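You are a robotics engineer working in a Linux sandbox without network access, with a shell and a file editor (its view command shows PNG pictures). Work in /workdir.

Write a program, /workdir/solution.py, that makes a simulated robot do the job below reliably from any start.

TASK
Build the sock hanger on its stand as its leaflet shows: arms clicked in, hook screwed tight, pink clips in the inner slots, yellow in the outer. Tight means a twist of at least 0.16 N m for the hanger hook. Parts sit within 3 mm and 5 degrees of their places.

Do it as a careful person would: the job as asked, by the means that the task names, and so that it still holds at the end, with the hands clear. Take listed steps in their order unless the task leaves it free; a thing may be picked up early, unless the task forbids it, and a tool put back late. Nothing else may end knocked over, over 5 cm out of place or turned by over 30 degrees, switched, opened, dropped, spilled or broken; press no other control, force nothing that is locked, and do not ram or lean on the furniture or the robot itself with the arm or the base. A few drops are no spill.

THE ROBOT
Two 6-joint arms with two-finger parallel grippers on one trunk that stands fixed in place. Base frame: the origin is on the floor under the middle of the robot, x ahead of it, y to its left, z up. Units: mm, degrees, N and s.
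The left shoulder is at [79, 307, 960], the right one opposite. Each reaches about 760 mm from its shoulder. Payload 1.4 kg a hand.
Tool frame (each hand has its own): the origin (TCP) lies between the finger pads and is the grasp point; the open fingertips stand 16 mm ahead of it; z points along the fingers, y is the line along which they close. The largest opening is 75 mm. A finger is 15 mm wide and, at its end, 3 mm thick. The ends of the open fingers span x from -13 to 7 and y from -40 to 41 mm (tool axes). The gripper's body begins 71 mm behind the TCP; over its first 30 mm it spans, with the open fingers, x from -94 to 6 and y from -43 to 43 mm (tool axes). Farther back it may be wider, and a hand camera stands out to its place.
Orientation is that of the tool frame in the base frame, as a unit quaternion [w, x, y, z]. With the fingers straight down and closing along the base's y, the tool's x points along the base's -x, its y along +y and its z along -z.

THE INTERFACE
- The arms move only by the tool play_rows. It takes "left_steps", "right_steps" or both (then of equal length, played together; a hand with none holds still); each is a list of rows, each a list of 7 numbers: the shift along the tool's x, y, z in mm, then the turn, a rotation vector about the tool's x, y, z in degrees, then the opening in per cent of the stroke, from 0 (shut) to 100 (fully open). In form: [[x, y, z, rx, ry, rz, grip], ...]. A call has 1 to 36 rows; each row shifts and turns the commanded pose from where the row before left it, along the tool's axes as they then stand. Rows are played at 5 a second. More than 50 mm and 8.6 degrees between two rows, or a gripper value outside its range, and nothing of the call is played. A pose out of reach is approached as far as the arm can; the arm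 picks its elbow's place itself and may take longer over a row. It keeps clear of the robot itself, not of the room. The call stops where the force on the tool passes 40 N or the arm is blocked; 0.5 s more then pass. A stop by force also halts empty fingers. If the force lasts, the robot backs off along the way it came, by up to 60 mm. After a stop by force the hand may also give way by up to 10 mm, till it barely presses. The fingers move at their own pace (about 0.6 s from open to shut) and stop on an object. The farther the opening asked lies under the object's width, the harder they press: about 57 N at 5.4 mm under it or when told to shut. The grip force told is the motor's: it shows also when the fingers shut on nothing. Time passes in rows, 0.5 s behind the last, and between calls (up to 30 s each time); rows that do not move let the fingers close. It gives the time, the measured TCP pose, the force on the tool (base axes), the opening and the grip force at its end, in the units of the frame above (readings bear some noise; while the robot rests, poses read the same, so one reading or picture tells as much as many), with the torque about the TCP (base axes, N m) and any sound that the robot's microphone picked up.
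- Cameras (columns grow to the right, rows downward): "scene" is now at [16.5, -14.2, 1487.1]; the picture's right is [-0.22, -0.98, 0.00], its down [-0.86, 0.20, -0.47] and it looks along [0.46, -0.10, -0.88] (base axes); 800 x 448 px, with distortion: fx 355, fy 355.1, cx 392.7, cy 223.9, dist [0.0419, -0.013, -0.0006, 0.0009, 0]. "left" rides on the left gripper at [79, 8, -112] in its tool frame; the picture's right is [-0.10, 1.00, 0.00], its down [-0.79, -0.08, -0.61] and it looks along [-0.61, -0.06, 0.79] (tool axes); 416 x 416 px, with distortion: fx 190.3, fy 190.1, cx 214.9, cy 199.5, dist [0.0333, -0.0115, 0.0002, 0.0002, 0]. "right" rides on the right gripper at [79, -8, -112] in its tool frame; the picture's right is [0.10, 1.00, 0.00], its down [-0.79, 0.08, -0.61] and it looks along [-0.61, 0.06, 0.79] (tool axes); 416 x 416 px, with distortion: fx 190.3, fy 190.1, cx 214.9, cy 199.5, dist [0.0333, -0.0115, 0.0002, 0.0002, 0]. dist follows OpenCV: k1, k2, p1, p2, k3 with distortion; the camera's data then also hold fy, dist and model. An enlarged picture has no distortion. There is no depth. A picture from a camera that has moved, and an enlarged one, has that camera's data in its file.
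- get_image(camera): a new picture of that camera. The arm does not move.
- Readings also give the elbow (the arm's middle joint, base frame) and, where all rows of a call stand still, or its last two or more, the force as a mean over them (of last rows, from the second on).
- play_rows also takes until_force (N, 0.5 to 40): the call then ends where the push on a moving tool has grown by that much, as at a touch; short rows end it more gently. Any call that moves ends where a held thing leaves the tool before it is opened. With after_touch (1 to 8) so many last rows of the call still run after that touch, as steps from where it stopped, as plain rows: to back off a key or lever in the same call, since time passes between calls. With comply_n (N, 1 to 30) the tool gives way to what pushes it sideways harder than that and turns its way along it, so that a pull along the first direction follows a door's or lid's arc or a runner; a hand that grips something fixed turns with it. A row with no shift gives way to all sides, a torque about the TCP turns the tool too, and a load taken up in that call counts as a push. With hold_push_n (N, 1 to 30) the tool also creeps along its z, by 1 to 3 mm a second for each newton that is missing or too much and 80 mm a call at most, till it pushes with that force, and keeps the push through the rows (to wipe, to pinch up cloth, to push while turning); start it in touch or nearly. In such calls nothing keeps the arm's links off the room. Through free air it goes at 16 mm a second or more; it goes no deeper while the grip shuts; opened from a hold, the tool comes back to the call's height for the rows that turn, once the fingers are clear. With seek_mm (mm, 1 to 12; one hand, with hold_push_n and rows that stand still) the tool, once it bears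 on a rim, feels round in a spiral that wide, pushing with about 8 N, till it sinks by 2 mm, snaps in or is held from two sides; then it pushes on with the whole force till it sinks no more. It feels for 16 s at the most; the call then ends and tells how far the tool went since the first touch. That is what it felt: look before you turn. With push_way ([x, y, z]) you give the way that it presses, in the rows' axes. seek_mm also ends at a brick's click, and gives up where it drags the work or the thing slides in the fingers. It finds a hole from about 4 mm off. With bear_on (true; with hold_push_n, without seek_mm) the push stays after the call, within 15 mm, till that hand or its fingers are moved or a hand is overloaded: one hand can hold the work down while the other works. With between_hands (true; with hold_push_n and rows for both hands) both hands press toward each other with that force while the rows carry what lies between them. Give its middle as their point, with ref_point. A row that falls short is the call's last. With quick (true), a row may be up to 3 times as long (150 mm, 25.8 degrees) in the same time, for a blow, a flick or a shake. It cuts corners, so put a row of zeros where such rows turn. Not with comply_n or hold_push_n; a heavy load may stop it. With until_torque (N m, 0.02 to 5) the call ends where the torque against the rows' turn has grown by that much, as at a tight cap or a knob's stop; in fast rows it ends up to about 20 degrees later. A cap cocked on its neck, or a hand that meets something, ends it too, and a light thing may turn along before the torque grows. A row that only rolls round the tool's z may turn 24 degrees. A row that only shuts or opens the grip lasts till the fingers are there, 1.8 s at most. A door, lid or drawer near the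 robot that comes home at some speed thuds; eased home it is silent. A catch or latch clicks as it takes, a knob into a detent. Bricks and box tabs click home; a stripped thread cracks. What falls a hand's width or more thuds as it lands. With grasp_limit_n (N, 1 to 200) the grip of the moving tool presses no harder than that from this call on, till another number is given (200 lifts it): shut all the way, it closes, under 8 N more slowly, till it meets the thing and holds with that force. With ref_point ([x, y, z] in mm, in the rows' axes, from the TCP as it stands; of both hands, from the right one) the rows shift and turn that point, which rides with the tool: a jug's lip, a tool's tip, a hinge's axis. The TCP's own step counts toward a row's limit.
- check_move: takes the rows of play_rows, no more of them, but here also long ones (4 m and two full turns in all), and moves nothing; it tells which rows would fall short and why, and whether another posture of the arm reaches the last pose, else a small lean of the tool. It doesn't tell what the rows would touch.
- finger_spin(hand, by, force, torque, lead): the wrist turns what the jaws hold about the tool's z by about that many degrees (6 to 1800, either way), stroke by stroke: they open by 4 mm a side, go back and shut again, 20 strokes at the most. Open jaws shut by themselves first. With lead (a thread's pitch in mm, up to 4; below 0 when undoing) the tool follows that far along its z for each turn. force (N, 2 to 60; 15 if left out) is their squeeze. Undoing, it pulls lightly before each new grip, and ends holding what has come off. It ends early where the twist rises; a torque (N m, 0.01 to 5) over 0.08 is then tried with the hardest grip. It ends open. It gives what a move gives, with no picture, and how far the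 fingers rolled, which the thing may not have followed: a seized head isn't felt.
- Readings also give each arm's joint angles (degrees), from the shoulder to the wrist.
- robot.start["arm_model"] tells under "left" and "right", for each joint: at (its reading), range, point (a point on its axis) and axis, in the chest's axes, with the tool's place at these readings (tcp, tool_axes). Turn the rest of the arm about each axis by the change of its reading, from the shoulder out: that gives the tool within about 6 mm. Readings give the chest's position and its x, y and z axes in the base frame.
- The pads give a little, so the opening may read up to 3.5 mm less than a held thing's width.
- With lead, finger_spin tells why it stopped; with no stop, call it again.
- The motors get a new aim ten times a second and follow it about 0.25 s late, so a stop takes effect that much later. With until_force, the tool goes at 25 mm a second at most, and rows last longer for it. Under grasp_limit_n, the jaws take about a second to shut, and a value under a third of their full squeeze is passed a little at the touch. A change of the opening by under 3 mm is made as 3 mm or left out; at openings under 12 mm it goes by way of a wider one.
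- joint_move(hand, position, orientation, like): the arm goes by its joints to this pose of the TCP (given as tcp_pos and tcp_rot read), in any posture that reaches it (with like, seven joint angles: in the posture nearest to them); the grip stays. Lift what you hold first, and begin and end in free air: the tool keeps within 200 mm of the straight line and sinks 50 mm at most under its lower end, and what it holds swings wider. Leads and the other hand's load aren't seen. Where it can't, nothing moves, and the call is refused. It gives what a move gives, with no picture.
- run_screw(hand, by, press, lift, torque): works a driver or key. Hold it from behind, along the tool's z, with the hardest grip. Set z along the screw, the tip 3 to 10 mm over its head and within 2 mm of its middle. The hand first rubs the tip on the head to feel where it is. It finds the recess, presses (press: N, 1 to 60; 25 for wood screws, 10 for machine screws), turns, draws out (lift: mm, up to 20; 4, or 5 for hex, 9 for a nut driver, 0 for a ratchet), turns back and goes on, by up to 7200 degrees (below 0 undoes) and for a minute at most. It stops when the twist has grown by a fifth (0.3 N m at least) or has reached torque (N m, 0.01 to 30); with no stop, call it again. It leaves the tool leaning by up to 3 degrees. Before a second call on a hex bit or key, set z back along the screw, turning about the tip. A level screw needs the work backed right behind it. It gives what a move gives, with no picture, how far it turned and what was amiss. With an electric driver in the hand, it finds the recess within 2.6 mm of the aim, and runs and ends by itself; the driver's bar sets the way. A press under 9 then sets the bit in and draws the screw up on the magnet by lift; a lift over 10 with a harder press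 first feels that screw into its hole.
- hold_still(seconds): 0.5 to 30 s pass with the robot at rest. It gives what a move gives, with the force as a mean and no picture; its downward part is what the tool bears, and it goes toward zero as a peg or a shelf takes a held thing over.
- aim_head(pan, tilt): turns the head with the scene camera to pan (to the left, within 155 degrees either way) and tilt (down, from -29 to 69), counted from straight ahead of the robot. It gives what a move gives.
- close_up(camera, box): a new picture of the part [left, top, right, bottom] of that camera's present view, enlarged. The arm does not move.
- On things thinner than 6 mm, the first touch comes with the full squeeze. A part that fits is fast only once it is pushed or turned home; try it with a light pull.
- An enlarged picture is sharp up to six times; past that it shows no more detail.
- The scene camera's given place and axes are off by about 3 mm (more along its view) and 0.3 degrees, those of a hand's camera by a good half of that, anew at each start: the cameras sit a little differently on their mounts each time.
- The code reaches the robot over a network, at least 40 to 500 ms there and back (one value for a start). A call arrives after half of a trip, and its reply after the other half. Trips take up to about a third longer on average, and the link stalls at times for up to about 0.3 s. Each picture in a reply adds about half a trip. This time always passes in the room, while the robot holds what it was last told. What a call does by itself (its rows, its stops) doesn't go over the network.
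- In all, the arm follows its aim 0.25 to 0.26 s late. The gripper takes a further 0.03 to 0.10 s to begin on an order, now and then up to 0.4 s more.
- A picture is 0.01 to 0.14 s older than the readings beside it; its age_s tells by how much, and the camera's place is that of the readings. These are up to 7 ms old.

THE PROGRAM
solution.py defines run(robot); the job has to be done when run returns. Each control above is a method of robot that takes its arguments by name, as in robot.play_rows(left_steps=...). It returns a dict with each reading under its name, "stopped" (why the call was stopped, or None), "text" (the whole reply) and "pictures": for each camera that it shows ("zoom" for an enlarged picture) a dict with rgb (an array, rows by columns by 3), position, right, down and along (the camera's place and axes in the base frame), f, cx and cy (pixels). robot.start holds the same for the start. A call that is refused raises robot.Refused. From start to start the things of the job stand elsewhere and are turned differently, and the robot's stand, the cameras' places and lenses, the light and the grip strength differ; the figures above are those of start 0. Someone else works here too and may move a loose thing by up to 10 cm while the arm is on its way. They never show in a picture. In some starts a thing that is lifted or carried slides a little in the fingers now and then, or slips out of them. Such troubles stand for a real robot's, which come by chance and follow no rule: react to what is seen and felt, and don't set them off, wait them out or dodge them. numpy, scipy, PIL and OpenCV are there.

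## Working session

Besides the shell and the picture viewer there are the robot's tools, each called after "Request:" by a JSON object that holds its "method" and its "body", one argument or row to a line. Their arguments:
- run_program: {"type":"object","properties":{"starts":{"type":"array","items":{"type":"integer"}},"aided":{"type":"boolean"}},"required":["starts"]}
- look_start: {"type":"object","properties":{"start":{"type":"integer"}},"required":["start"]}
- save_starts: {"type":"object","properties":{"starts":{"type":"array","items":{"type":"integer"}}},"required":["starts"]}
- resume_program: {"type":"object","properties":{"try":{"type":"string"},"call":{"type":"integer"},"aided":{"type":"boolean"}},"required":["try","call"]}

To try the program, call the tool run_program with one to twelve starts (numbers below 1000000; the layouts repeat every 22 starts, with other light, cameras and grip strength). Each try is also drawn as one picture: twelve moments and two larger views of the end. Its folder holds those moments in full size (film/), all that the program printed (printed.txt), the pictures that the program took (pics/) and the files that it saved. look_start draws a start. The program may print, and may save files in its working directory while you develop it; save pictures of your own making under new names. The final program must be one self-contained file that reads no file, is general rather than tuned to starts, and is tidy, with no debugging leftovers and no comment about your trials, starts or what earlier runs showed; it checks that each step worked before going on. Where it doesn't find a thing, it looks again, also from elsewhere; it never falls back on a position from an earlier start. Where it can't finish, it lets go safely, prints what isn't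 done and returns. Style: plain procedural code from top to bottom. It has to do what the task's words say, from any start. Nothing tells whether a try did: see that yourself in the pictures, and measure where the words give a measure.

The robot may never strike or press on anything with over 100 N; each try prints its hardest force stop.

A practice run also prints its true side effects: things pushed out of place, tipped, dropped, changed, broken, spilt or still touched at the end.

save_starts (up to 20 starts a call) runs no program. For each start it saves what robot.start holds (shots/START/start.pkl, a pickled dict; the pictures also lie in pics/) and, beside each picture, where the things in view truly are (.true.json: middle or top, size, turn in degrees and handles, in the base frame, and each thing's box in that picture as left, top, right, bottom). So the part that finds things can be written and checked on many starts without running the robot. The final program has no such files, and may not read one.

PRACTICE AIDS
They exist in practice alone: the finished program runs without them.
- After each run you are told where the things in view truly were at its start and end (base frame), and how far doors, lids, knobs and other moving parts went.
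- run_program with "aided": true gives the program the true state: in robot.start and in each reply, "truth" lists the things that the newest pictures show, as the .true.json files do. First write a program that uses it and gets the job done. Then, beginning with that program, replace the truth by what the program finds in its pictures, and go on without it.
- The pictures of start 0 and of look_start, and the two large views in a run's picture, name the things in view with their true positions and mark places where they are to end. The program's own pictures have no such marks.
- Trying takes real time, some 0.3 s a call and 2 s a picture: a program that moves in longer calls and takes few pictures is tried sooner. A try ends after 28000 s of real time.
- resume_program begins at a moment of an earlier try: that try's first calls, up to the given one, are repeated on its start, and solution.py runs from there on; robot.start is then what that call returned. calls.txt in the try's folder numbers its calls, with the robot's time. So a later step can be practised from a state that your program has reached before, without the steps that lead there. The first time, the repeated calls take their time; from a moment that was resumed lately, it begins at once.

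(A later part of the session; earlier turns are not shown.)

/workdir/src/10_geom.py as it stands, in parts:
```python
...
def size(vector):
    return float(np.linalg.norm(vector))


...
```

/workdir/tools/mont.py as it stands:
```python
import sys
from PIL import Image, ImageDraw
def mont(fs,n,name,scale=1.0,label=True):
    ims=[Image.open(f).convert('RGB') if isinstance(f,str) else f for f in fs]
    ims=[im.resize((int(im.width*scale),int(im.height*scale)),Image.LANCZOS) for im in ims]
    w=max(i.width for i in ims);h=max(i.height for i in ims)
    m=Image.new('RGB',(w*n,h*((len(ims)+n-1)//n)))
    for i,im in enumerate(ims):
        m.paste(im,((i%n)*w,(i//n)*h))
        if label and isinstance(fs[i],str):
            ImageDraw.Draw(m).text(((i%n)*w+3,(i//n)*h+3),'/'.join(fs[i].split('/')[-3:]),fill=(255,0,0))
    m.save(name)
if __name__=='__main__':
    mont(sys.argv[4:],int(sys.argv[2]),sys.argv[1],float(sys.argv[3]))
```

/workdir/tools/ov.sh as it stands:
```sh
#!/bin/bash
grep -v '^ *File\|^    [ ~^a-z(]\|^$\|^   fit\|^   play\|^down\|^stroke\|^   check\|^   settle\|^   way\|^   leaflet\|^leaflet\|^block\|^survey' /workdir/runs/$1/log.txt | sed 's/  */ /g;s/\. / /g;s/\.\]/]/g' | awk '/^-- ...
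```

Request:
{"method": "run_program", "body": {
  "starts": [0,4,6,9,12,13,15,16],
  "aided": true
}}

```text
start 0: the program ran to its end; ended at 978 s after 549 calls; force stops 0; side effects: none; picture: runs/040_start0/film.png
truly, at the start (base frame, mm): hanger arm middle [307.0, 125.0, 738.0], turned -85.0 degrees; pink hanger clip middle [352.0, -205.0, 769.0], turned -112.0 degrees; yellow hanger clip middle [336.0, -246.0, 769.0], turned -112.0 degrees; hanger arm middle [355.0, 129.0, 738.0], turned -85.0 degrees; pink hanger clip middle [377.0, -262.0, 769.0], turned -112.0 degrees; yellow hanger clip middle [393.0, -221.0, 769.0], turned -112.0 degrees; hanger arm middle [402.0, 134.0, 738.0], turned -85.0 degrees; pink hanger clip middle [434.0, -237.0, 769.0], turned -112.0 degrees; yellow hanger clip middle [418.0, -278.0, 769.0], turned -112.0 degrees; hanger arm middle [450.0, 138.0, 738.0], turned -85.0 degrees; pink hanger clip middle [459.0, -294.0, 769.0], turned -112.0 degrees; yellow hanger clip middle [475.0, -253.0, 769.0], turned -112.0 degrees; hanger arm middle [498.0, 143.0, 738.0], turned -85.0 degrees; pink hanger clip middle [516.0, -270.0, 769.0], turned -112.0 degrees; yellow hanger clip middle [500.0, -311.0, 769.0], turned -112.0 degrees; hanger arm middle [546.0, 147.0, 738.0], turned -85.0 degrees
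truly, at the end (base frame, mm): hanger arm middle [557.0, 5.0, 810.0], turned 89.0 degrees; pink hanger clip middle [352.0, -205.0, 769.0], turned -112.0 degrees; yellow hanger clip middle [336.0, -246.0, 769.0], turned -112.0 degrees; hanger arm middle [491.0, -31.0, 810.0], turned 149.0 degrees; pink hanger clip middle [377.0, -262.0, 769.0], turned -112.0 degrees; yellow hanger clip middle [393.0, -221.0, 769.0], turned -112.0 degrees; hanger arm middle [554.0, -146.0, 810.0], turned -90.0 degrees; pink hanger clip middle [434.0, -237.0, 769.0], turned -112.0 degrees; yellow hanger clip middle [418.0, -278.0, 769.0], turned -112.0 degrees; hanger arm middle [620.0, -110.0, 810.0], turned -30.0 degrees; pink hanger clip middle [459.0, -294.0, 769.0], turned -112.0 degrees; yellow hanger clip middle [475.0, -253.0, 769.0], turned -112.0 degrees; hanger arm middle [528.0, 96.0, 742.0], turned -46.0 degrees; pink hanger clip middle [516.0, -270.0, 769.0], turned -112.0 degrees; yellow hanger clip middle [500.0, -311.0, 769.0], turned -112.0 degrees; hanger arm middle [621.0, -34.0, 810.0], turned 30.0 degrees
['the left hand stopped on its way: forced drop', 'the fingers did not get the arm part', 'the left hand stopped on its way: forced drop', 'the left hand stopped on its way: forced drop', 'the arm part is not where it was seen', 'the left hand stopped on its way: forced drop', 'no way was found to bring a arm part to its place', 'no way was found to bring a arm part to its place', 'no way was found to bring a arm part to its place', 'no way was found to bring a arm part to its place', 'no way was found to bring a arm part to its place', 'no way was found to bring a arm part to its place', "arm part(s) not in place', '1 hook part(s) not in p"]
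calls 549 real 1225 built 5

start 4: the program ran to its end; ended at 768 s after 410 calls; force stops 0; side effects: none; picture: runs/040_start4/film.png
truly, at the start (base frame, mm): hanger arm middle [309.0, 266.0, 738.0], turned -102.0 degrees; pink hanger clip middle [278.0, -187.0, 769.0], turned -89.0 degrees; yellow hanger clip middle [279.0, -231.0, 769.0], turned -89.0 degrees; hanger arm middle [356.0, 256.0, 738.0], turned -102.0 degrees; pink hanger clip middle [323.0, -230.0, 769.0], turned -89.0 degrees; yellow hanger clip middle [322.0, -186.0, 769.0], turned -89.0 degrees; hanger arm middle [403.0, 246.0, 738.0], turned -102.0 degrees; pink hanger clip middle [366.0, -185.0, 769.0], turned -89.0 degrees; yellow hanger clip middle [367.0, -229.0, 769.0], turned -89.0 degrees; hanger arm middle [450.0, 236.0, 738.0], turned -102.0 degrees; pink hanger clip middle [411.0, -228.0, 769.0], turned -89.0 degrees; yellow hanger clip middle [410.0, -184.0, 769.0], turned -89.0 degrees; hanger arm middle [497.0, 226.0, 738.0], turned -102.0 degrees; pink hanger clip middle [454.0, -183.0, 769.0], turned -89.0 degrees; yellow hanger clip middle [455.0, -227.0, 769.0], turned -89.0 degrees; hanger arm middle [544.0, 216.0, 738.0], turned -102.0 degrees
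truly, at the end (base frame, mm): hanger arm middle [570.0, -59.0, 810.0], turned -30.0 degrees; pink hanger clip middle [278.0, -187.0, 769.0], turned -89.0 degrees; yellow hanger clip middle [279.0, -231.0, 769.0], turned -89.0 degrees; hanger arm middle [571.0, 16.0, 810.0], turned 30.0 degrees; pink hanger clip middle [323.0, -230.0, 769.0], turned -89.0 degrees; yellow hanger clip middle [322.0, -186.0, 769.0], turned -89.0 degrees; hanger arm middle [503.0, -96.0, 810.0], turned -91.0 degrees; pink hanger clip middle [366.0, -185.0, 769.0], turned -89.0 degrees; yellow hanger clip middle [367.0, -229.0, 769.0], turned -89.0 degrees; hanger arm middle [508.0, 55.0, 810.0], turned 89.0 degrees; pink hanger clip middle [411.0, -228.0, 769.0], turned -89.0 degrees; yellow hanger clip middle [410.0, -184.0, 769.0], turned -89.0 degrees; hanger arm middle [439.0, -56.0, 810.0], turned -150.0 degrees; pink hanger clip middle [454.0, -183.0, 769.0], turned -89.0 degrees; yellow hanger clip middle [455.0, -227.0, 769.0], turned -89.0 degrees; hanger arm middle [541.0, 160.0, 730.0], turned -142.0 degrees
['the left hand stopped on its way: forced drop', 'the left hand stopped on its way: forced drop', 'the left hand stopped on its way: forced drop', 'the fingers did not get the arm part', 'no way was found to bring a arm part to its place', 'no way was found to bring a arm part to its place', 'no way was found to bring a arm part to its place', 'no way was found to bring a arm part to its place', 'no way was found to bring a arm part to its place', 'no way was found to bring a arm part to its place', "arm part(s) not in place', '1 hook part(s) not in p"]
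calls 410 real 689 built 5

start 6: the program ran to its end; ended at 1258 s after 595 calls; force stops 0; side effects: none; picture: runs/040_start6/film.png
truly, at the start (base frame, mm): hanger arm middle [256.0, 144.0, 738.0], turned -107.0 degrees; pink hanger clip middle [345.0, -268.0, 769.0], turned -99.0 degrees; yellow hanger clip middle [339.0, -312.0, 769.0], turned -99.0 degrees; hanger arm middle [302.0, 130.0, 738.0], turned -107.0 degrees; pink hanger clip middle [382.0, -318.0, 769.0], turned -99.0 degrees; yellow hanger clip middle [389.0, -275.0, 769.0], turned -99.0 degrees; hanger arm middle [426.0, 278.0, 726.0], turned 170.0 degrees; pink hanger clip middle [432.0, -282.0, 769.0], turned -99.0 degrees; yellow hanger clip middle [426.0, -325.0, 769.0], turned -99.0 degrees; hanger arm middle [393.0, 102.0, 738.0], turned -107.0 degrees; pink hanger clip middle [469.0, -332.0, 769.0], turned -99.0 degrees; yellow hanger clip middle [476.0, -288.0, 769.0], turned -99.0 degrees; hanger arm middle [439.0, 88.0, 738.0], turned -107.0 degrees; pink hanger clip middle [519.0, -295.0, 769.0], turned -99.0 degrees; yellow hanger clip middle [512.0, -339.0, 769.0], turned -99.0 degrees; hanger arm middle [485.0, 73.0, 738.0], turned -107.0 degrees
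truly, at the end (base frame, mm): hanger arm middle [440.0, -32.0, 810.0], turned 151.0 degrees; pink hanger clip middle [345.0, -268.0, 769.0], turned -99.0 degrees; yellow hanger clip middle [339.0, -312.0, 769.0], turned -99.0 degrees; hanger arm middle [570.0, -108.0, 810.0], turned -29.0 degrees; pink hanger clip middle [382.0, -318.0, 769.0], turned -99.0 degrees; yellow hanger clip middle [389.0, -275.0, 769.0], turned -99.0 degrees; hanger arm middle [338.0, -137.0, 730.0], turned -149.0 degrees; pink hanger clip middle [432.0, -282.0, 769.0], turned -99.0 degrees; yellow hanger clip middle [426.0, -325.0, 769.0], turned -99.0 degrees; hanger arm middle [504.0, -146.0, 810.0], turned -89.0 degrees; pink hanger clip middle [469.0, -332.0, 769.0], turned -99.0 degrees; yellow hanger clip middle [476.0, -288.0, 769.0], turned -99.0 degrees; hanger arm middle [571.0, -33.0, 810.0], turned 30.0 degrees; pink hanger clip middle [519.0, -295.0, 769.0], turned -99.0 degrees; yellow hanger clip middle [512.0, -339.0, 769.0], turned -99.0 degrees; hanger arm middle [572.0, -119.0, 730.0], turned 99.0 degrees
['the left hand stopped on its way: forced drop', 'the right hand stopped on its way: forced drop', 'the right hand stopped on its way: forced drop', 'the fingers did not get the arm part', 'the left hand stopped on its way: forced drop', 'the fingers did not get the arm part', 'no way was found to bring a arm part to its place', 'no way was found to bring a arm part to its place', 'no way was found to bring a arm part to its place', 'no way was found to bring a arm part to its place', 'no way was found to bring a arm part to its place', 'no way was found to bring a arm part to its place', "arm part(s) not in place', '1 hook part(s) not in p"]
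calls 595 real 1599 built 4

start 9: the program ran to its end; ended at 611 s after 387 calls; force stops 0; side effects: none; picture: runs/040_start9/film.png
truly, at the start (base frame, mm): hanger arm middle [294.0, 11.0, 738.0], turned -75.0 degrees; pink hanger clip middle [345.0, -304.0, 769.0], turned -68.0 degrees; yellow hanger clip middle [362.0, -344.0, 769.0], turned -68.0 degrees; hanger arm middle [341.0, 24.0, 738.0], turned -75.0 degrees; pink hanger clip middle [402.0, -328.0, 769.0], turned -68.0 degrees; yellow hanger clip middle [386.0, -287.0, 769.0], turned -68.0 degrees; hanger arm middle [387.0, 36.0, 738.0], turned -75.0 degrees; pink hanger clip middle [427.0, -271.0, 769.0], turned -68.0 degrees; yellow hanger clip middle [443.0, -312.0, 769.0], turned -68.0 degrees; hanger arm middle [433.0, 49.0, 738.0], turned -75.0 degrees; pink hanger clip middle [484.0, -295.0, 769.0], turned -68.0 degrees; yellow hanger clip middle [468.0, -254.0, 769.0], turned -68.0 degrees; hanger arm middle [480.0, 61.0, 738.0], turned -75.0 degrees; pink hanger clip middle [509.0, -238.0, 769.0], turned -68.0 degrees; yellow hanger clip middle [525.0, -279.0, 769.0], turned -68.0 degrees; hanger arm middle [526.0, 73.0, 738.0], turned -75.0 degrees
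truly, at the end (base frame, mm): hanger arm middle [554.0, -146.0, 810.0], turned -90.0 degrees; pink hanger clip middle [345.0, -304.0, 769.0], turned -68.0 degrees; yellow hanger clip middle [362.0, -344.0, 769.0], turned -68.0 degrees; hanger arm middle [490.0, -32.0, 810.0], turned 150.0 degrees; pink hanger clip middle [402.0, -328.0, 769.0], turned -68.0 degrees; yellow hanger clip middle [386.0, -287.0, 769.0], turned -68.0 degrees; hanger arm middle [556.0, 5.0, 810.0], turned 91.0 degrees; pink hanger clip middle [427.0, -271.0, 769.0], turned -68.0 degrees; yellow hanger clip middle [443.0, -312.0, 769.0], turned -68.0 degrees; hanger arm middle [621.0, -33.0, 810.0], turned 31.0 degrees; pink hanger clip middle [484.0, -295.0, 769.0], turned -68.0 degrees; yellow hanger clip middle [468.0, -254.0, 769.0], turned -68.0 degrees; hanger arm middle [489.0, -107.0, 810.0], turned -150.0 degrees; pink hanger clip middle [509.0, -238.0, 769.0], turned -68.0 degrees; yellow hanger clip middle [525.0, -279.0, 769.0], turned -68.0 degrees; hanger arm middle [494.0, 150.0, 730.0], turned 9.0 degrees
['the fingers did not get the arm part', 'the left hand stopped on its way: forced drop', 'the fingers did not get the arm part', 'no way was found to bring a arm part to its place', 'no way was found to bring a arm part to its place', 'no way was found to bring a arm part to its place', 'no way was found to bring a arm part to its place', 'no way was found to bring a arm part to its place', 'no way was found to bring a arm part to its place', "arm part(s) not in place', '1 hook part(s) not in p"]
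calls 387 real 631 built 5

start 12: the program ran to its end; ended at 2283 s after 1292 calls; force stops 0; side effects: none; picture: runs/040_start12/film.png
truly, at the start (base frame, mm): hanger arm middle [479.0, 199.0, 738.0], turned -151.0 degrees; pink hanger clip middle [321.0, -64.0, 769.0], turned -140.0 degrees; yellow hanger clip middle [287.0, -92.0, 769.0], turned -140.0 degrees; hanger arm middle [593.0, 243.0, 726.0], turned -68.0 degrees; pink hanger clip middle [316.0, -126.0, 769.0], turned -140.0 degrees; yellow hanger clip middle [349.0, -98.0, 769.0], turned -140.0 degrees; hanger arm middle [525.0, 115.0, 738.0], turned -151.0 degrees; pink hanger clip middle [378.0, -131.0, 769.0], turned -140.0 degrees; yellow hanger clip middle [344.0, -160.0, 769.0], turned -140.0 degrees; hanger arm middle [548.0, 72.0, 738.0], turned -151.0 degrees; pink hanger clip middle [372.0, -193.0, 769.0], turned -140.0 degrees; yellow hanger clip middle [406.0, -165.0, 769.0], turned -140.0 degrees; hanger arm middle [571.0, 30.0, 738.0], turned -151.0 degrees; pink hanger clip middle [434.0, -199.0, 769.0], turned -140.0 degrees; yellow hanger clip middle [401.0, -227.0, 769.0], turned -140.0 degrees; hanger arm middle [593.0, -12.0, 738.0], turned -151.0 degrees
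truly, at the end (base frame, mm): hanger arm middle [495.0, -52.0, 810.0], turned 110.0 degrees; pink hanger clip middle [493.0, -54.0, 788.0], turned -68.0 degrees; yellow hanger clip middle [271.0, -98.0, 769.0], turned -149.0 degrees; hanger arm middle [594.0, -137.0, 810.0], turned -9.0 degrees; pink hanger clip middle [346.0, -202.0, 756.0], turned 11.0 degrees; yellow hanger clip middle [331.0, -114.0, 769.0], turned -149.0 degrees; hanger arm middle [470.0, -181.0, 810.0], turned -130.0 degrees; pink hanger clip middle [465.0, -167.0, 726.0], turned -108.0 degrees; yellow hanger clip middle [315.0, -175.0, 769.0], turned -150.0 degrees; hanger arm middle [445.0, -110.0, 810.0], turned 171.0 degrees; pink hanger clip middle [445.0, -112.0, 788.0], turned 171.0 degrees; yellow hanger clip middle [375.0, -190.0, 769.0], turned -149.0 degrees; hanger arm middle [569.0, -67.0, 810.0], turned 50.0 degrees; pink hanger clip middle [595.0, -135.0, 788.0], turned 170.0 degrees; yellow hanger clip middle [360.0, -250.0, 769.0], turned -152.0 degrees; hanger arm middle [545.0, -195.0, 810.0], turned -70.0 degrees
['the fingers did not get the arm part', 'the left hand stopped on its way: forced drop', 'the right hand stopped on its way: forced drop', 'the right hand stopped on its way: forced drop', 'the arm part is not where it was seen', 'the arm part is not where it was seen', 'the arm part is not where it was seen', 'the left hand stopped on its way: forced drop', 'the hook part is not where it was seen', 'the hook part is not where it was seen', 'the fingers did not get the hook part', 'the fingers did not get the pink part', 'the right hand stopped on its way: forced drop', 'the right hand stopped on its way: forced drop', 'no way was found to bring a pink part to its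 place', 'no way was found to bring a pink part to its place', 'no way was found to bring a pink part to its place', 'no way was found to bring a pink part to its place', 'no way was found to bring a pink part to its place', "pink part(s) not in place', '6 yellow part(s) not i"]
calls 1292 real 2553 built 11

start 13: the program ran to its end; ended at 978 s after 476 calls; force stops 0; side effects: none; picture: runs/040_start13/film.png
truly, at the start (base frame, mm): hanger arm middle [291.0, 173.0, 738.0], turned -72.0 degrees; pink hanger clip middle [350.0, -193.0, 769.0], turned -87.0 degrees; yellow hanger clip middle [352.0, -237.0, 769.0], turned -87.0 degrees; hanger arm middle [337.0, 188.0, 738.0], turned -72.0 degrees; pink hanger clip middle [396.0, -235.0, 769.0], turned -87.0 degrees; yellow hanger clip middle [394.0, -191.0, 769.0], turned -87.0 degrees; hanger arm middle [382.0, 204.0, 738.0], turned -72.0 degrees; pink hanger clip middle [437.0, -188.0, 769.0], turned -87.0 degrees; yellow hanger clip middle [440.0, -232.0, 769.0], turned -87.0 degrees; hanger arm middle [428.0, 219.0, 738.0], turned -72.0 degrees; pink hanger clip middle [484.0, -230.0, 769.0], turned -87.0 degrees; yellow hanger clip middle [481.0, -186.0, 769.0], turned -87.0 degrees; hanger arm middle [473.0, 234.0, 738.0], turned -72.0 degrees; pink hanger clip middle [525.0, -183.0, 769.0], turned -87.0 degrees; yellow hanger clip middle [528.0, -227.0, 769.0], turned -87.0 degrees; hanger arm middle [519.0, 249.0, 738.0], turned -72.0 degrees
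truly, at the end (base frame, mm): hanger arm middle [367.0, 94.0, 730.0], turned -117.0 degrees; pink hanger clip middle [350.0, -193.0, 769.0], turned -87.0 degrees; yellow hanger clip middle [352.0, -237.0, 769.0], turned -87.0 degrees; hanger arm middle [503.0, -45.0, 810.0], turned -90.0 degrees; pink hanger clip middle [396.0, -235.0, 769.0], turned -87.0 degrees; yellow hanger clip middle [394.0, -191.0, 769.0], turned -87.0 degrees; hanger arm middle [484.0, 128.0, 730.0], turned -116.0 degrees; pink hanger clip middle [437.0, -188.0, 769.0], turned -87.0 degrees; yellow hanger clip middle [440.0, -232.0, 769.0], turned -87.0 degrees; hanger arm middle [569.0, -10.0, 810.0], turned -31.0 degrees; pink hanger clip middle [484.0, -230.0, 769.0], turned -87.0 degrees; yellow hanger clip middle [481.0, -186.0, 769.0], turned -87.0 degrees; hanger arm middle [572.0, 65.0, 810.0], turned 29.0 degrees; pink hanger clip middle [525.0, -183.0, 769.0], turned -87.0 degrees; yellow hanger clip middle [528.0, -227.0, 769.0], turned -87.0 degrees; hanger arm middle [441.0, 70.0, 810.0], turned 149.0 degrees
['the right hand stopped on its way: forced drop', 'the left hand stopped on its way: forced drop', 'the fingers did not get the arm part', 'the part sits so in the fingers that its place is ou', 'the left hand stopped on its way: forced drop', 'the fingers did not get the arm part', 'the left hand stopped on its way: forced drop', 'no way was found to bring a arm part to its place', 'no way was found to bring a arm part to its place', 'no way was found to bring a arm part to its place', 'no way was found to bring a arm part to its place', 'no way was found to bring a arm part to its place', 'no way was found to bring a arm part to its place', "arm part(s) not in place',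 '1 hook part(s) not in p"]
calls 476 real 1147 built 4

start 15: the program ran to its end; ended at 2121 s after 1102 calls; force stops 0; side effects: none; picture: runs/040_start15/film.png
truly, at the start (base frame, mm): hanger arm middle [344.0, 163.0, 738.0], turned -86.0 degrees; pink hanger clip middle [448.0, -228.0, 769.0], turned -83.0 degrees; yellow hanger clip middle [453.0, -271.0, 769.0], turned -83.0 degrees; hanger arm middle [392.0, 167.0, 738.0], turned -86.0 degrees; pink hanger clip middle [497.0, -266.0, 769.0], turned -83.0 degrees; yellow hanger clip middle [492.0, -222.0, 769.0], turned -83.0 degrees; hanger arm middle [440.0, 171.0, 738.0], turned -86.0 degrees; pink hanger clip middle [536.0, -217.0, 769.0], turned -83.0 degrees; yellow hanger clip middle [541.0, -261.0, 769.0], turned -83.0 degrees; hanger arm middle [446.0, 0.0, 726.0], turned -78.0 degrees; pink hanger clip middle [584.0, -256.0, 769.0], turned -83.0 degrees; yellow hanger clip middle [579.0, -212.0, 769.0], turned -83.0 degrees; hanger arm middle [536.0, 178.0, 738.0], turned -86.0 degrees; pink hanger clip middle [623.0, -207.0, 769.0], turned -83.0 degrees; yellow hanger clip middle [628.0, -251.0, 769.0], turned -83.0 degrees; hanger arm middle [584.0, 181.0, 738.0], turned -86.0 degrees
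truly, at the end (base frame, mm): hanger arm middle [487.0, -38.0, 810.0], turned 156.0 degrees; pink hanger clip middle [616.0, -26.0, 788.0], turned -144.0 degrees; yellow hanger clip middle [463.0, -300.0, 769.0], turned -78.0 degrees; hanger arm middle [493.0, -113.0, 810.0], turned -144.0 degrees; pink hanger clip middle [494.0, -114.0, 788.0], turned 37.0 degrees; yellow hanger clip middle [655.0, 3.0, 788.0], turned -144.0 degrees; hanger arm middle [561.0, -146.0, 810.0], turned -85.0 degrees; pink hanger clip middle [486.0, -40.0, 788.0], turned -23.0 degrees; yellow hanger clip middle [549.0, -281.0, 769.0], turned -78.0 degrees; hanger arm middle [617.0, -27.0, 810.0], turned 36.0 degrees; pink hanger clip middle [548.0, 6.0, 788.0], turned -83.0 degrees; yellow hanger clip middle [582.0, -228.0, 769.0], turned -77.0 degrees; hanger arm middle [549.0, 5.0, 810.0], turned 96.0 degrees; pink hanger clip middle [624.0, -101.0, 788.0], turned -25.0 degrees; yellow hanger clip middle [635.0, -262.0, 769.0], turned -77.0 degrees; hanger arm middle [623.0, -102.0, 810.0], turned -24.0 degrees
['the fingers did not get the arm part', 'the arm part is not where it was seen', 'the right hand stopped on its way: forced drop', 'the fingers did not get the arm part', 'the fingers did not get the arm part', 'the fingers did not get the hook part', 'the fingers did not get the yellow part', 'no hand has room there', 'no hand has room there', 'no hand has room there', 'no hand has room there', 'no hand has room there', "yellow part(s) not in place']"]
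calls 1102 real 1884 built 13

start 16: the program ran to its end; ended at 1161 s after 679 calls; force stops 0; side effects: none; picture: runs/040_start16/film.png
truly, at the start (base frame, mm): hanger arm middle [316.0, 43.0, 738.0], turned -71.0 degrees; pink hanger clip middle [434.0, -304.0, 769.0], turned -60.0 degrees; yellow hanger clip middle [456.0, -342.0, 769.0], turned -60.0 degrees; hanger arm middle [361.0, 59.0, 738.0], turned -71.0 degrees; pink hanger clip middle [494.0, -320.0, 769.0], turned -60.0 degrees; yellow hanger clip middle [472.0, -282.0, 769.0], turned -60.0 degrees; hanger arm middle [407.0, 74.0, 738.0], turned -71.0 degrees; pink hanger clip middle [510.0, -260.0, 769.0], turned -60.0 degrees; yellow hanger clip middle [532.0, -298.0, 769.0], turned -60.0 degrees; hanger arm middle [452.0, 90.0, 738.0], turned -71.0 degrees; pink hanger clip middle [570.0, -276.0, 769.0], turned -60.0 degrees; yellow hanger clip middle [548.0, -238.0, 769.0], turned -60.0 degrees; hanger arm middle [497.0, 106.0, 738.0], turned -71.0 degrees; pink hanger clip middle [587.0, -216.0, 769.0], turned -60.0 degrees; yellow hanger clip middle [608.0, -254.0, 769.0], turned -60.0 degrees; hanger arm middle [543.0, 122.0, 738.0], turned -71.0 degrees
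truly, at the end (base frame, mm): hanger arm middle [490.0, -23.0, 730.0], turned -140.0 degrees; pink hanger clip middle [442.0, -299.0, 769.0], turned -62.0 degrees; yellow hanger clip middle [462.0, -338.0, 769.0], turned -62.0 degrees; hanger arm middle [620.0, -109.0, 810.0], turned -30.0 degrees; pink hanger clip middle [501.0, -318.0, 769.0], turned -62.0 degrees; yellow hanger clip middle [481.0, -279.0, 769.0], turned -62.0 degrees; hanger arm middle [554.0, -145.0, 810.0], turned -90.0 degrees; pink hanger clip middle [520.0, -258.0, 769.0], turned -62.0 degrees; yellow hanger clip middle [540.0, -297.0, 769.0], turned -62.0 degrees; hanger arm middle [489.0, -106.0, 810.0], turned -150.0 degrees; pink hanger clip middle [579.0, -277.0, 769.0], turned -62.0 degrees; yellow hanger clip middle [559.0, -238.0, 769.0], turned -62.0 degrees; hanger arm middle [621.0, -34.0, 810.0], turned 30.0 degrees; pink hanger clip middle [598.0, -217.0, 769.0], turned -62.0 degrees; yellow hanger clip middle [618.0, -256.0, 769.0], turned -62.0 degrees; hanger arm middle [557.0, 6.0, 810.0], turned 90.0 degrees
['the left hand stopped on its way: forced drop', 'the right hand stopped on its way: forced drop', 'the right hand stopped on its way: forced drop', 'the left hand stopped on its way: forced drop', 'the arm part is not where it was seen', 'the arm part is not where it was seen', 'no way was found to bring a arm part to its place', 'no way was found to bring a arm part to its place', 'no way was found to bring a arm part to its place', 'no way was found to bring a arm part to its place', 'no way was found to bring a arm part to its place', 'no way was found to bring a arm part to its place', "arm part(s) not in place', '1 hook part(s) not in p"]
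calls 679 real 1395 built 5
```

```bash
cd /workdir; for s in 4 9 13 16 0 6; do echo "== $s"; grep "^survey\|fetch\|^DROP\|lying l\|lying r\|arrival" runs/040_start$s/log.txt | sed 's/  */ /g;s/\.0//g;s/np.float64//g' | cut -c1-190 | uniq | tail -4; done
```

```text
== 4
survey [('arm', [605, 213, 729], 90), ('arm', [425, 331, 738], 1), ('hook', [616, 216, 740], 100)] 12 built 4 twist 0.3
 arrival 5.1
survey [('arm', [604, 213, 729], 90), ('hook', [616, 216, 740], 100)] 12 built 5 twist 0
survey [('arm', [605, 213, 729], 90), ('hook', [616, 216, 740], 100)] 12 built 5 twist 0
== 9
survey [('arm', [424, 135, 729], 180), ('arm', [280, 81, 737], 0), ('arm', [466, 132, 738], 0), ('arm', [326, 94, 737], 0), ('arm', [373, 107, 738], 0), ('arm', [418, 125, 738], 1), ('hook',
DROP lift l t 465.4 [474.52 1107 777.97] F [ 0.9 0.6 -0.3] op 0 
survey [('arm', [424, 135, 729], 180), ('arm', [468, 133, 737], 0), ('hook', [672, 130, 719], 1)] 12 built 4 twist 0
survey [('arm', [424, 135, 729], 180), ('hook', [672, 130, 719], 1)] 12 built 5 twist 0.4
== 13
survey [('arm', [517, 202, 728], 179), ('arm', [401, 166, 730], 179), ('hook', [664, 329, 741], 102)] 12 built 4 twist -1
survey [('arm', [517, 202, 729], 179), ('arm', [401, 166, 730], 179), ('hook', [664, 329, 741], 102)] 12 built 4 twist -1
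survey [('arm', [517, 202, 728], 179), ('arm', [401, 166, 730], 179), ('hook', [664, 329, 741], 102)] 12 built 4 twist -1
survey [('arm', [517, 202, 729], 179), ('arm', [401, 166, 730], 179), ('hook', [664, 329, 741], 102)] 12 built 4 twist -1
== 16
902.2 fetch arm [425. 100. 751.] 90 left 10.9 -> [ 417. -152. 740.] 25 [50. -2. 4.] [-01 -1. ] [ 0.91 -0.42]
 arrival 5.1
survey [('arm', [544, 34, 729], 90), ('arm', [410, -142, 733], 6), ('arm', [466, 196, 738], 0), ('hook', [650, 105, 739], 101)] 12 built 3 twist -0.8
survey [('arm', [544, 34, 729], 90), ('hook', [649, 105, 740], 101)] 12 built 5 twist 0.1
== 0
 lying left arm [155 75] 0.48 0.91 [476. 149. 756.] [-0.2 -0.15 -0.97]
survey [('hook', [619, 106, 741], 101), ('arm', [476, 149, 756], 166)] 12 built 5 twist -0.3
 lying left arm [154 75] 0.47 0.9 [475. 149. 757.] [-0.2 -0.15 -0.97]
survey [('hook', [619, 106, 741], 101), ('arm', [475, 149, 757], 165)] 12 built 5 twist -0.3
== 6
 lying right arm [146 59] 0.52 0.9 [ 593. -196. 731.] [0. 1. 01]
survey [('arm', [411, -98, 729], 179), ('hook', [635, 145, 719], 1), ('arm', [593, -196, 731], 89)] 12 built 4 twist 0.8
 lying right arm [146 61] 0.52 0.89 [ 593. -196. 731.] [-0. 1. 02]
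survey [('arm', [411, -98, 729], 179), ('hook', [635, 145, 719], 1), ('arm', [593, -196, 731], 89)] 12 built 4 twist 0.8
```

```bash
cd /workdir && python3 - <<'E'
import glob,sys;sys.path.insert(0,'tools')
from mont import mont
from PIL import Image
ims=[]
for s in (4,9,13,16,0,6):
    for f in sorted(glob.glob(f'runs/040_start{s}/pano*.jpg'))[::-1]:
        im=Image.open(f)
        if im.size[0]>2000:break
    ims.append(im.crop((640,250,1740,1000)).resize((660,450)))
mont(ims,2,'/tmp/a.png',1)
E
```

```text
(no output)
```

View /tmp/a.png

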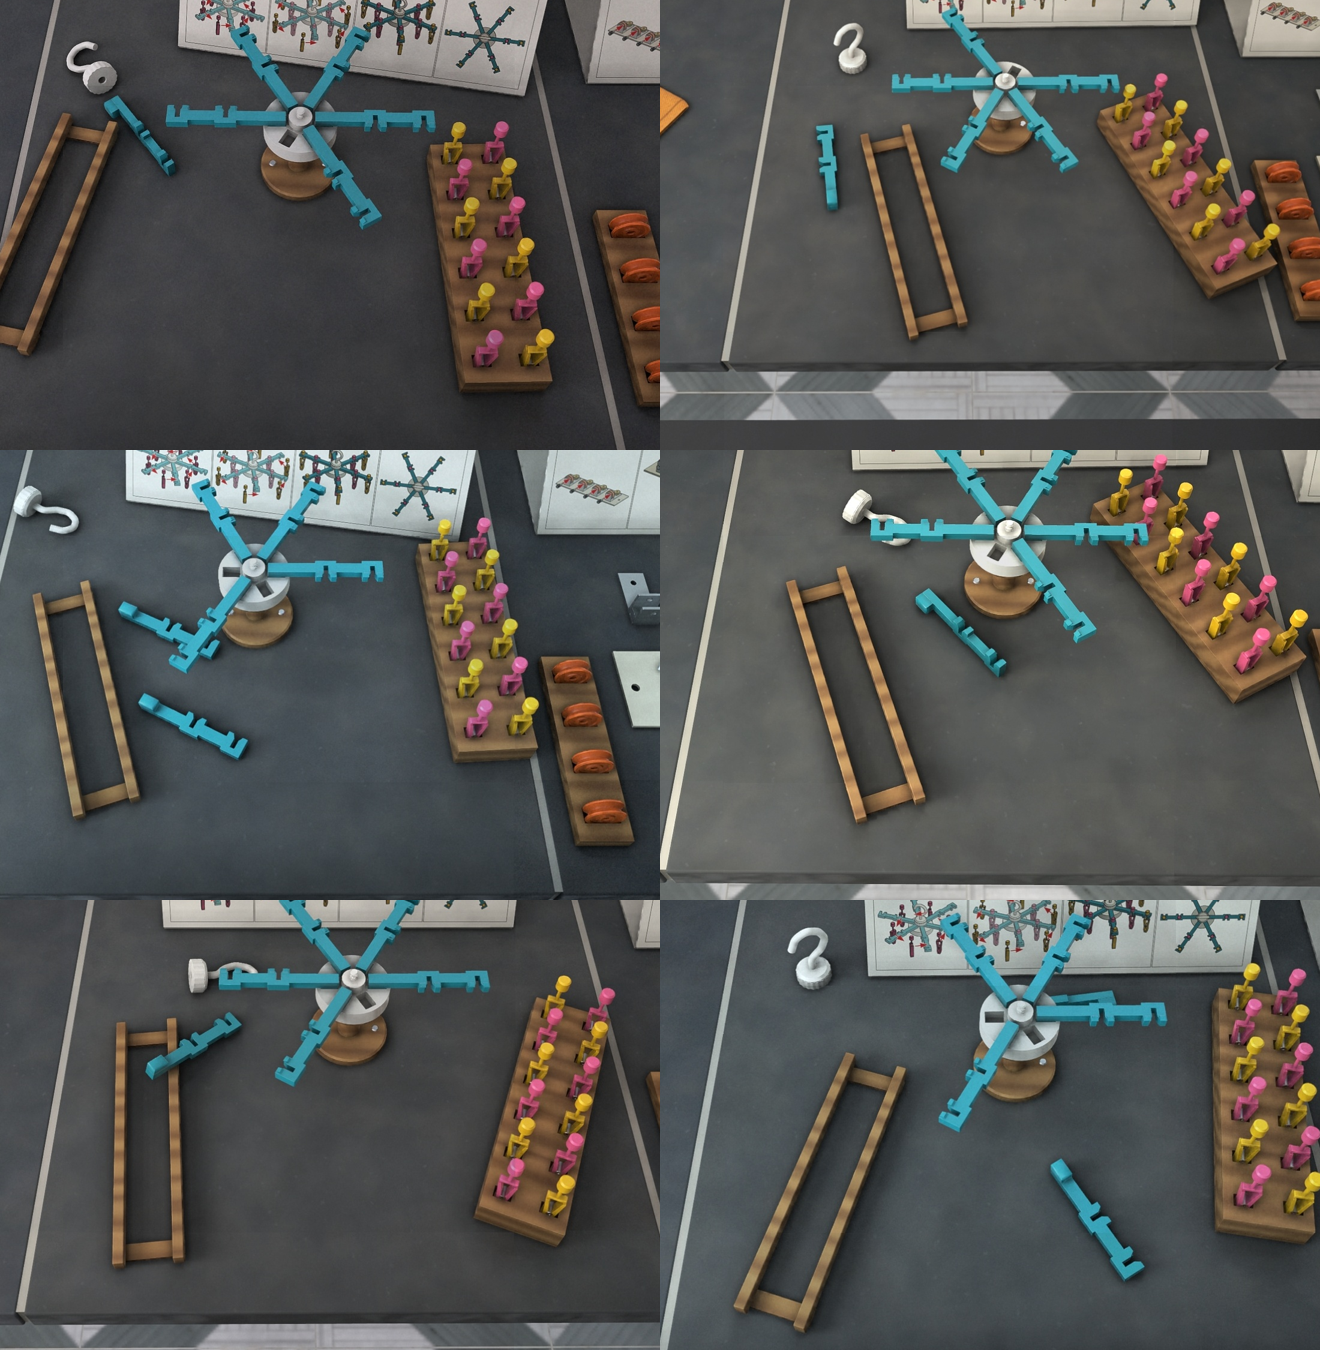

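```bash
cd /workdir && python3 - <<'E'
import glob,sys;sys.path.insert(0,'tools')
from mont import mont
from PIL import Image
ims=[]
for s in (12,15):
    fs=sorted(glob.glob(f'runs/040_start{s}/pano*.jpg'))[::-1]
    for f in fs:
        im=Image.open(f)
        if im.size[0]>2000:break
    ims.append(im.crop((640,250,1740,1000)).resize((660,450)))
for s in (12,15):
    for f in sorted(glob.glob(f'runs/040_start{s}/pano*.jpg'))[::-1]:
        im=Image.open(f)
        if im.size[0]<2000:break
    ims.append(im.resize((660,660)).crop((0,0,660,450)))
mont(ims,2,'/tmp/a.png',1)
E
for s in 12 15; do echo "== $s"; grep " -> \|^DROP\|lying l\|lying r\|SETB" runs/040_start$s/log.txt | sed 's/  */ /g;s/\.0//g;s/np.float64//g' | cut -c1-120 | uniq | tail -32 | head -24; done
```

```text
== 12
1107.6 fetch hook [629. 44. 742.] 101 left 15.8 -> [416. 31. 743.] 101 [ 0. -2. 72.] [-0.2 -0.83] [-0.19 -0.83]
SETBACK the hook part is not where it was seen
 lying left hook [147 81] 0.53 0.77 [629. 46. 744.] [-08 -0.97 -0.25]
1160.6 fetch hook [629. 46. 744.] 105 left 20.3 -> [380. -10. 743.] 101 [ 0. -2. 72.] [-0.25 -0.87] [-0.19 -0.67]
SETBACK the fingers did not get the hook part
 lying left hook [149 82] 0.54 0.77 [628. 48. 744.] [ 01 -0.97 -0.25]
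1226.3 hook table [628. 48. 744.] left -> table None via 50 50 [16.8]
1289 hook table [381. 1. 718.] right -> stud ('hook', 0) 26 25 [0]
1656.8 pink hole [312. -77. 798.] left -> slot ('pink', 0) -61 60 [1.6, 0, 0, 0, 0, 0.7]
DROP lift l t 1682 [312.97 -65.74 833.72] F [ 0.7 -0.7 -3.5] op 0 
SETBACK the fingers did not get the pink part
1692.8 pink hole [ 387. -288. 801.] right -> slot ('pink', 0) -26 45 [2.2, 0, 0, 0, 0, 0.7]
1747.4 pink hole [ 402. -228. 801.] right -> slot ('pink', 5) 4 25 [0, 0, 0, 0, 1.9]
1793.8 pink hole [ 342. -213. 800.] right -> slot ('pink', 2) -9 25 [0, 0, 0, 0]
1838.4 pink hole [ 297. -137. 799.] right -> slot ('pink', 1) 16 25 [0, 0, 0]
DROP travel r t 1864.5 [ 337.77 -133.51 948.52] F [-2.6 -0.9 -1.7] op 0 
SETBACK the right hand stopped on its way: forced drop
 lying right pink [138 79] 0.51 0.88 [ 361. -231. 749.] [ 03 0.99 -0.11]
1884.4 pink hole [312. -77. 800.] left -> slot ('pink', 1) -35 35 [0.1, 0, 0]
1967.8 pink hole [ 357. -152. 801.] right -> slot ('pink', 3) -25 25 [0, 0]
DROP lift r t 2014.8 [ 378.14 -151.73 899.91] F [0.5 0.3 0.2] op 0 
SETBACK the right hand stopped on its way: forced drop
 lying right pink [135 78] 0.51 0.94 [ 361. -231. 749.] [ 04 0.99 -0.12]
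SETBACK no way was found to bring a pink part to its place
== 15
SETBACK the arm part is not where it was seen
321.2 arm table [436. 248. 737.] right -> pocket ('arm', 4) 89 50 [0.6, 1.6]
DROP travel r t 368.7 [5524 -41.25 871.22] F [7.7 2.1 0. ] op 0 
SETBACK the right hand stopped on its way: forced drop
379.2 arm table [502. 12. 733.] right -> pocket ('arm', 4) 89 30 [0, 1.3]
456.2 arm table [339. 242. 733.] right -> pocket ('arm', 2) -31 30 [6]
507.7 arm table [390. 247. 733.] left -> table None via -160 1 [11.1, 7.1, 6.2]
SETBACK the fingers did not get the arm part
541.2 arm table [531. 256. 736.] left -> table None via -160 1 [11.2, 7.1, 6.2]
589.2 arm table [ 392. -115. 734.] left -> pocket ('arm', 1) 3 -91 45 [3.9, 1, 6.2]
664.8 arm table [391. 244. 736.] right -> pocket ('arm', 3) 29 40 [7.1, 6.2]
731.3 arm table [581. 262. 733.] left -> pocket ('arm', 5) -31 40 [6.9]
DROP lift l t 759 [579.42 244. 787.85] F [ 6.8 1.2 -1.2] op 0 
SETBACK the fingers did not get the arm part
770.9 arm table [580. 265. 733.] left -> pocket ('arm', 5) -31 40 [12.9]
855.2 hook table [641. 244. 740.] left -> table None via -131 25 [22.3]
DROP lift l t 905.8 [646.76 252.59 760.32] F [-8.5 1.4 -0.1] op 35.1 
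SETBACK the fingers did not get the hook part
919.5 hook table [645. 243. 740.] left -> table None via -113 44 [24]
993.1 hook table [379. 71. 740.] right -> table None via 120 55 [10.7]
1059.1 hook table [380. -56. 719.] right -> stud ('hook', 0) 39 30 [0]
1535.2 pink hole [ 457. -252. 800.] left -> slot ('pink', 0) -82 75 [3.4, 0.2, 0, 0, 0, 0.1]
1619 pink hole [ 629. -213. 799.] right -> slot ('pink', 5) 50 40 [0.2, 0, 0, 0, 1.1]
1692.2 pink hole [ 596. -266. 800.] right -> slot ('pink', 1) 7 40 [0.1, 0, 0, 0]
```

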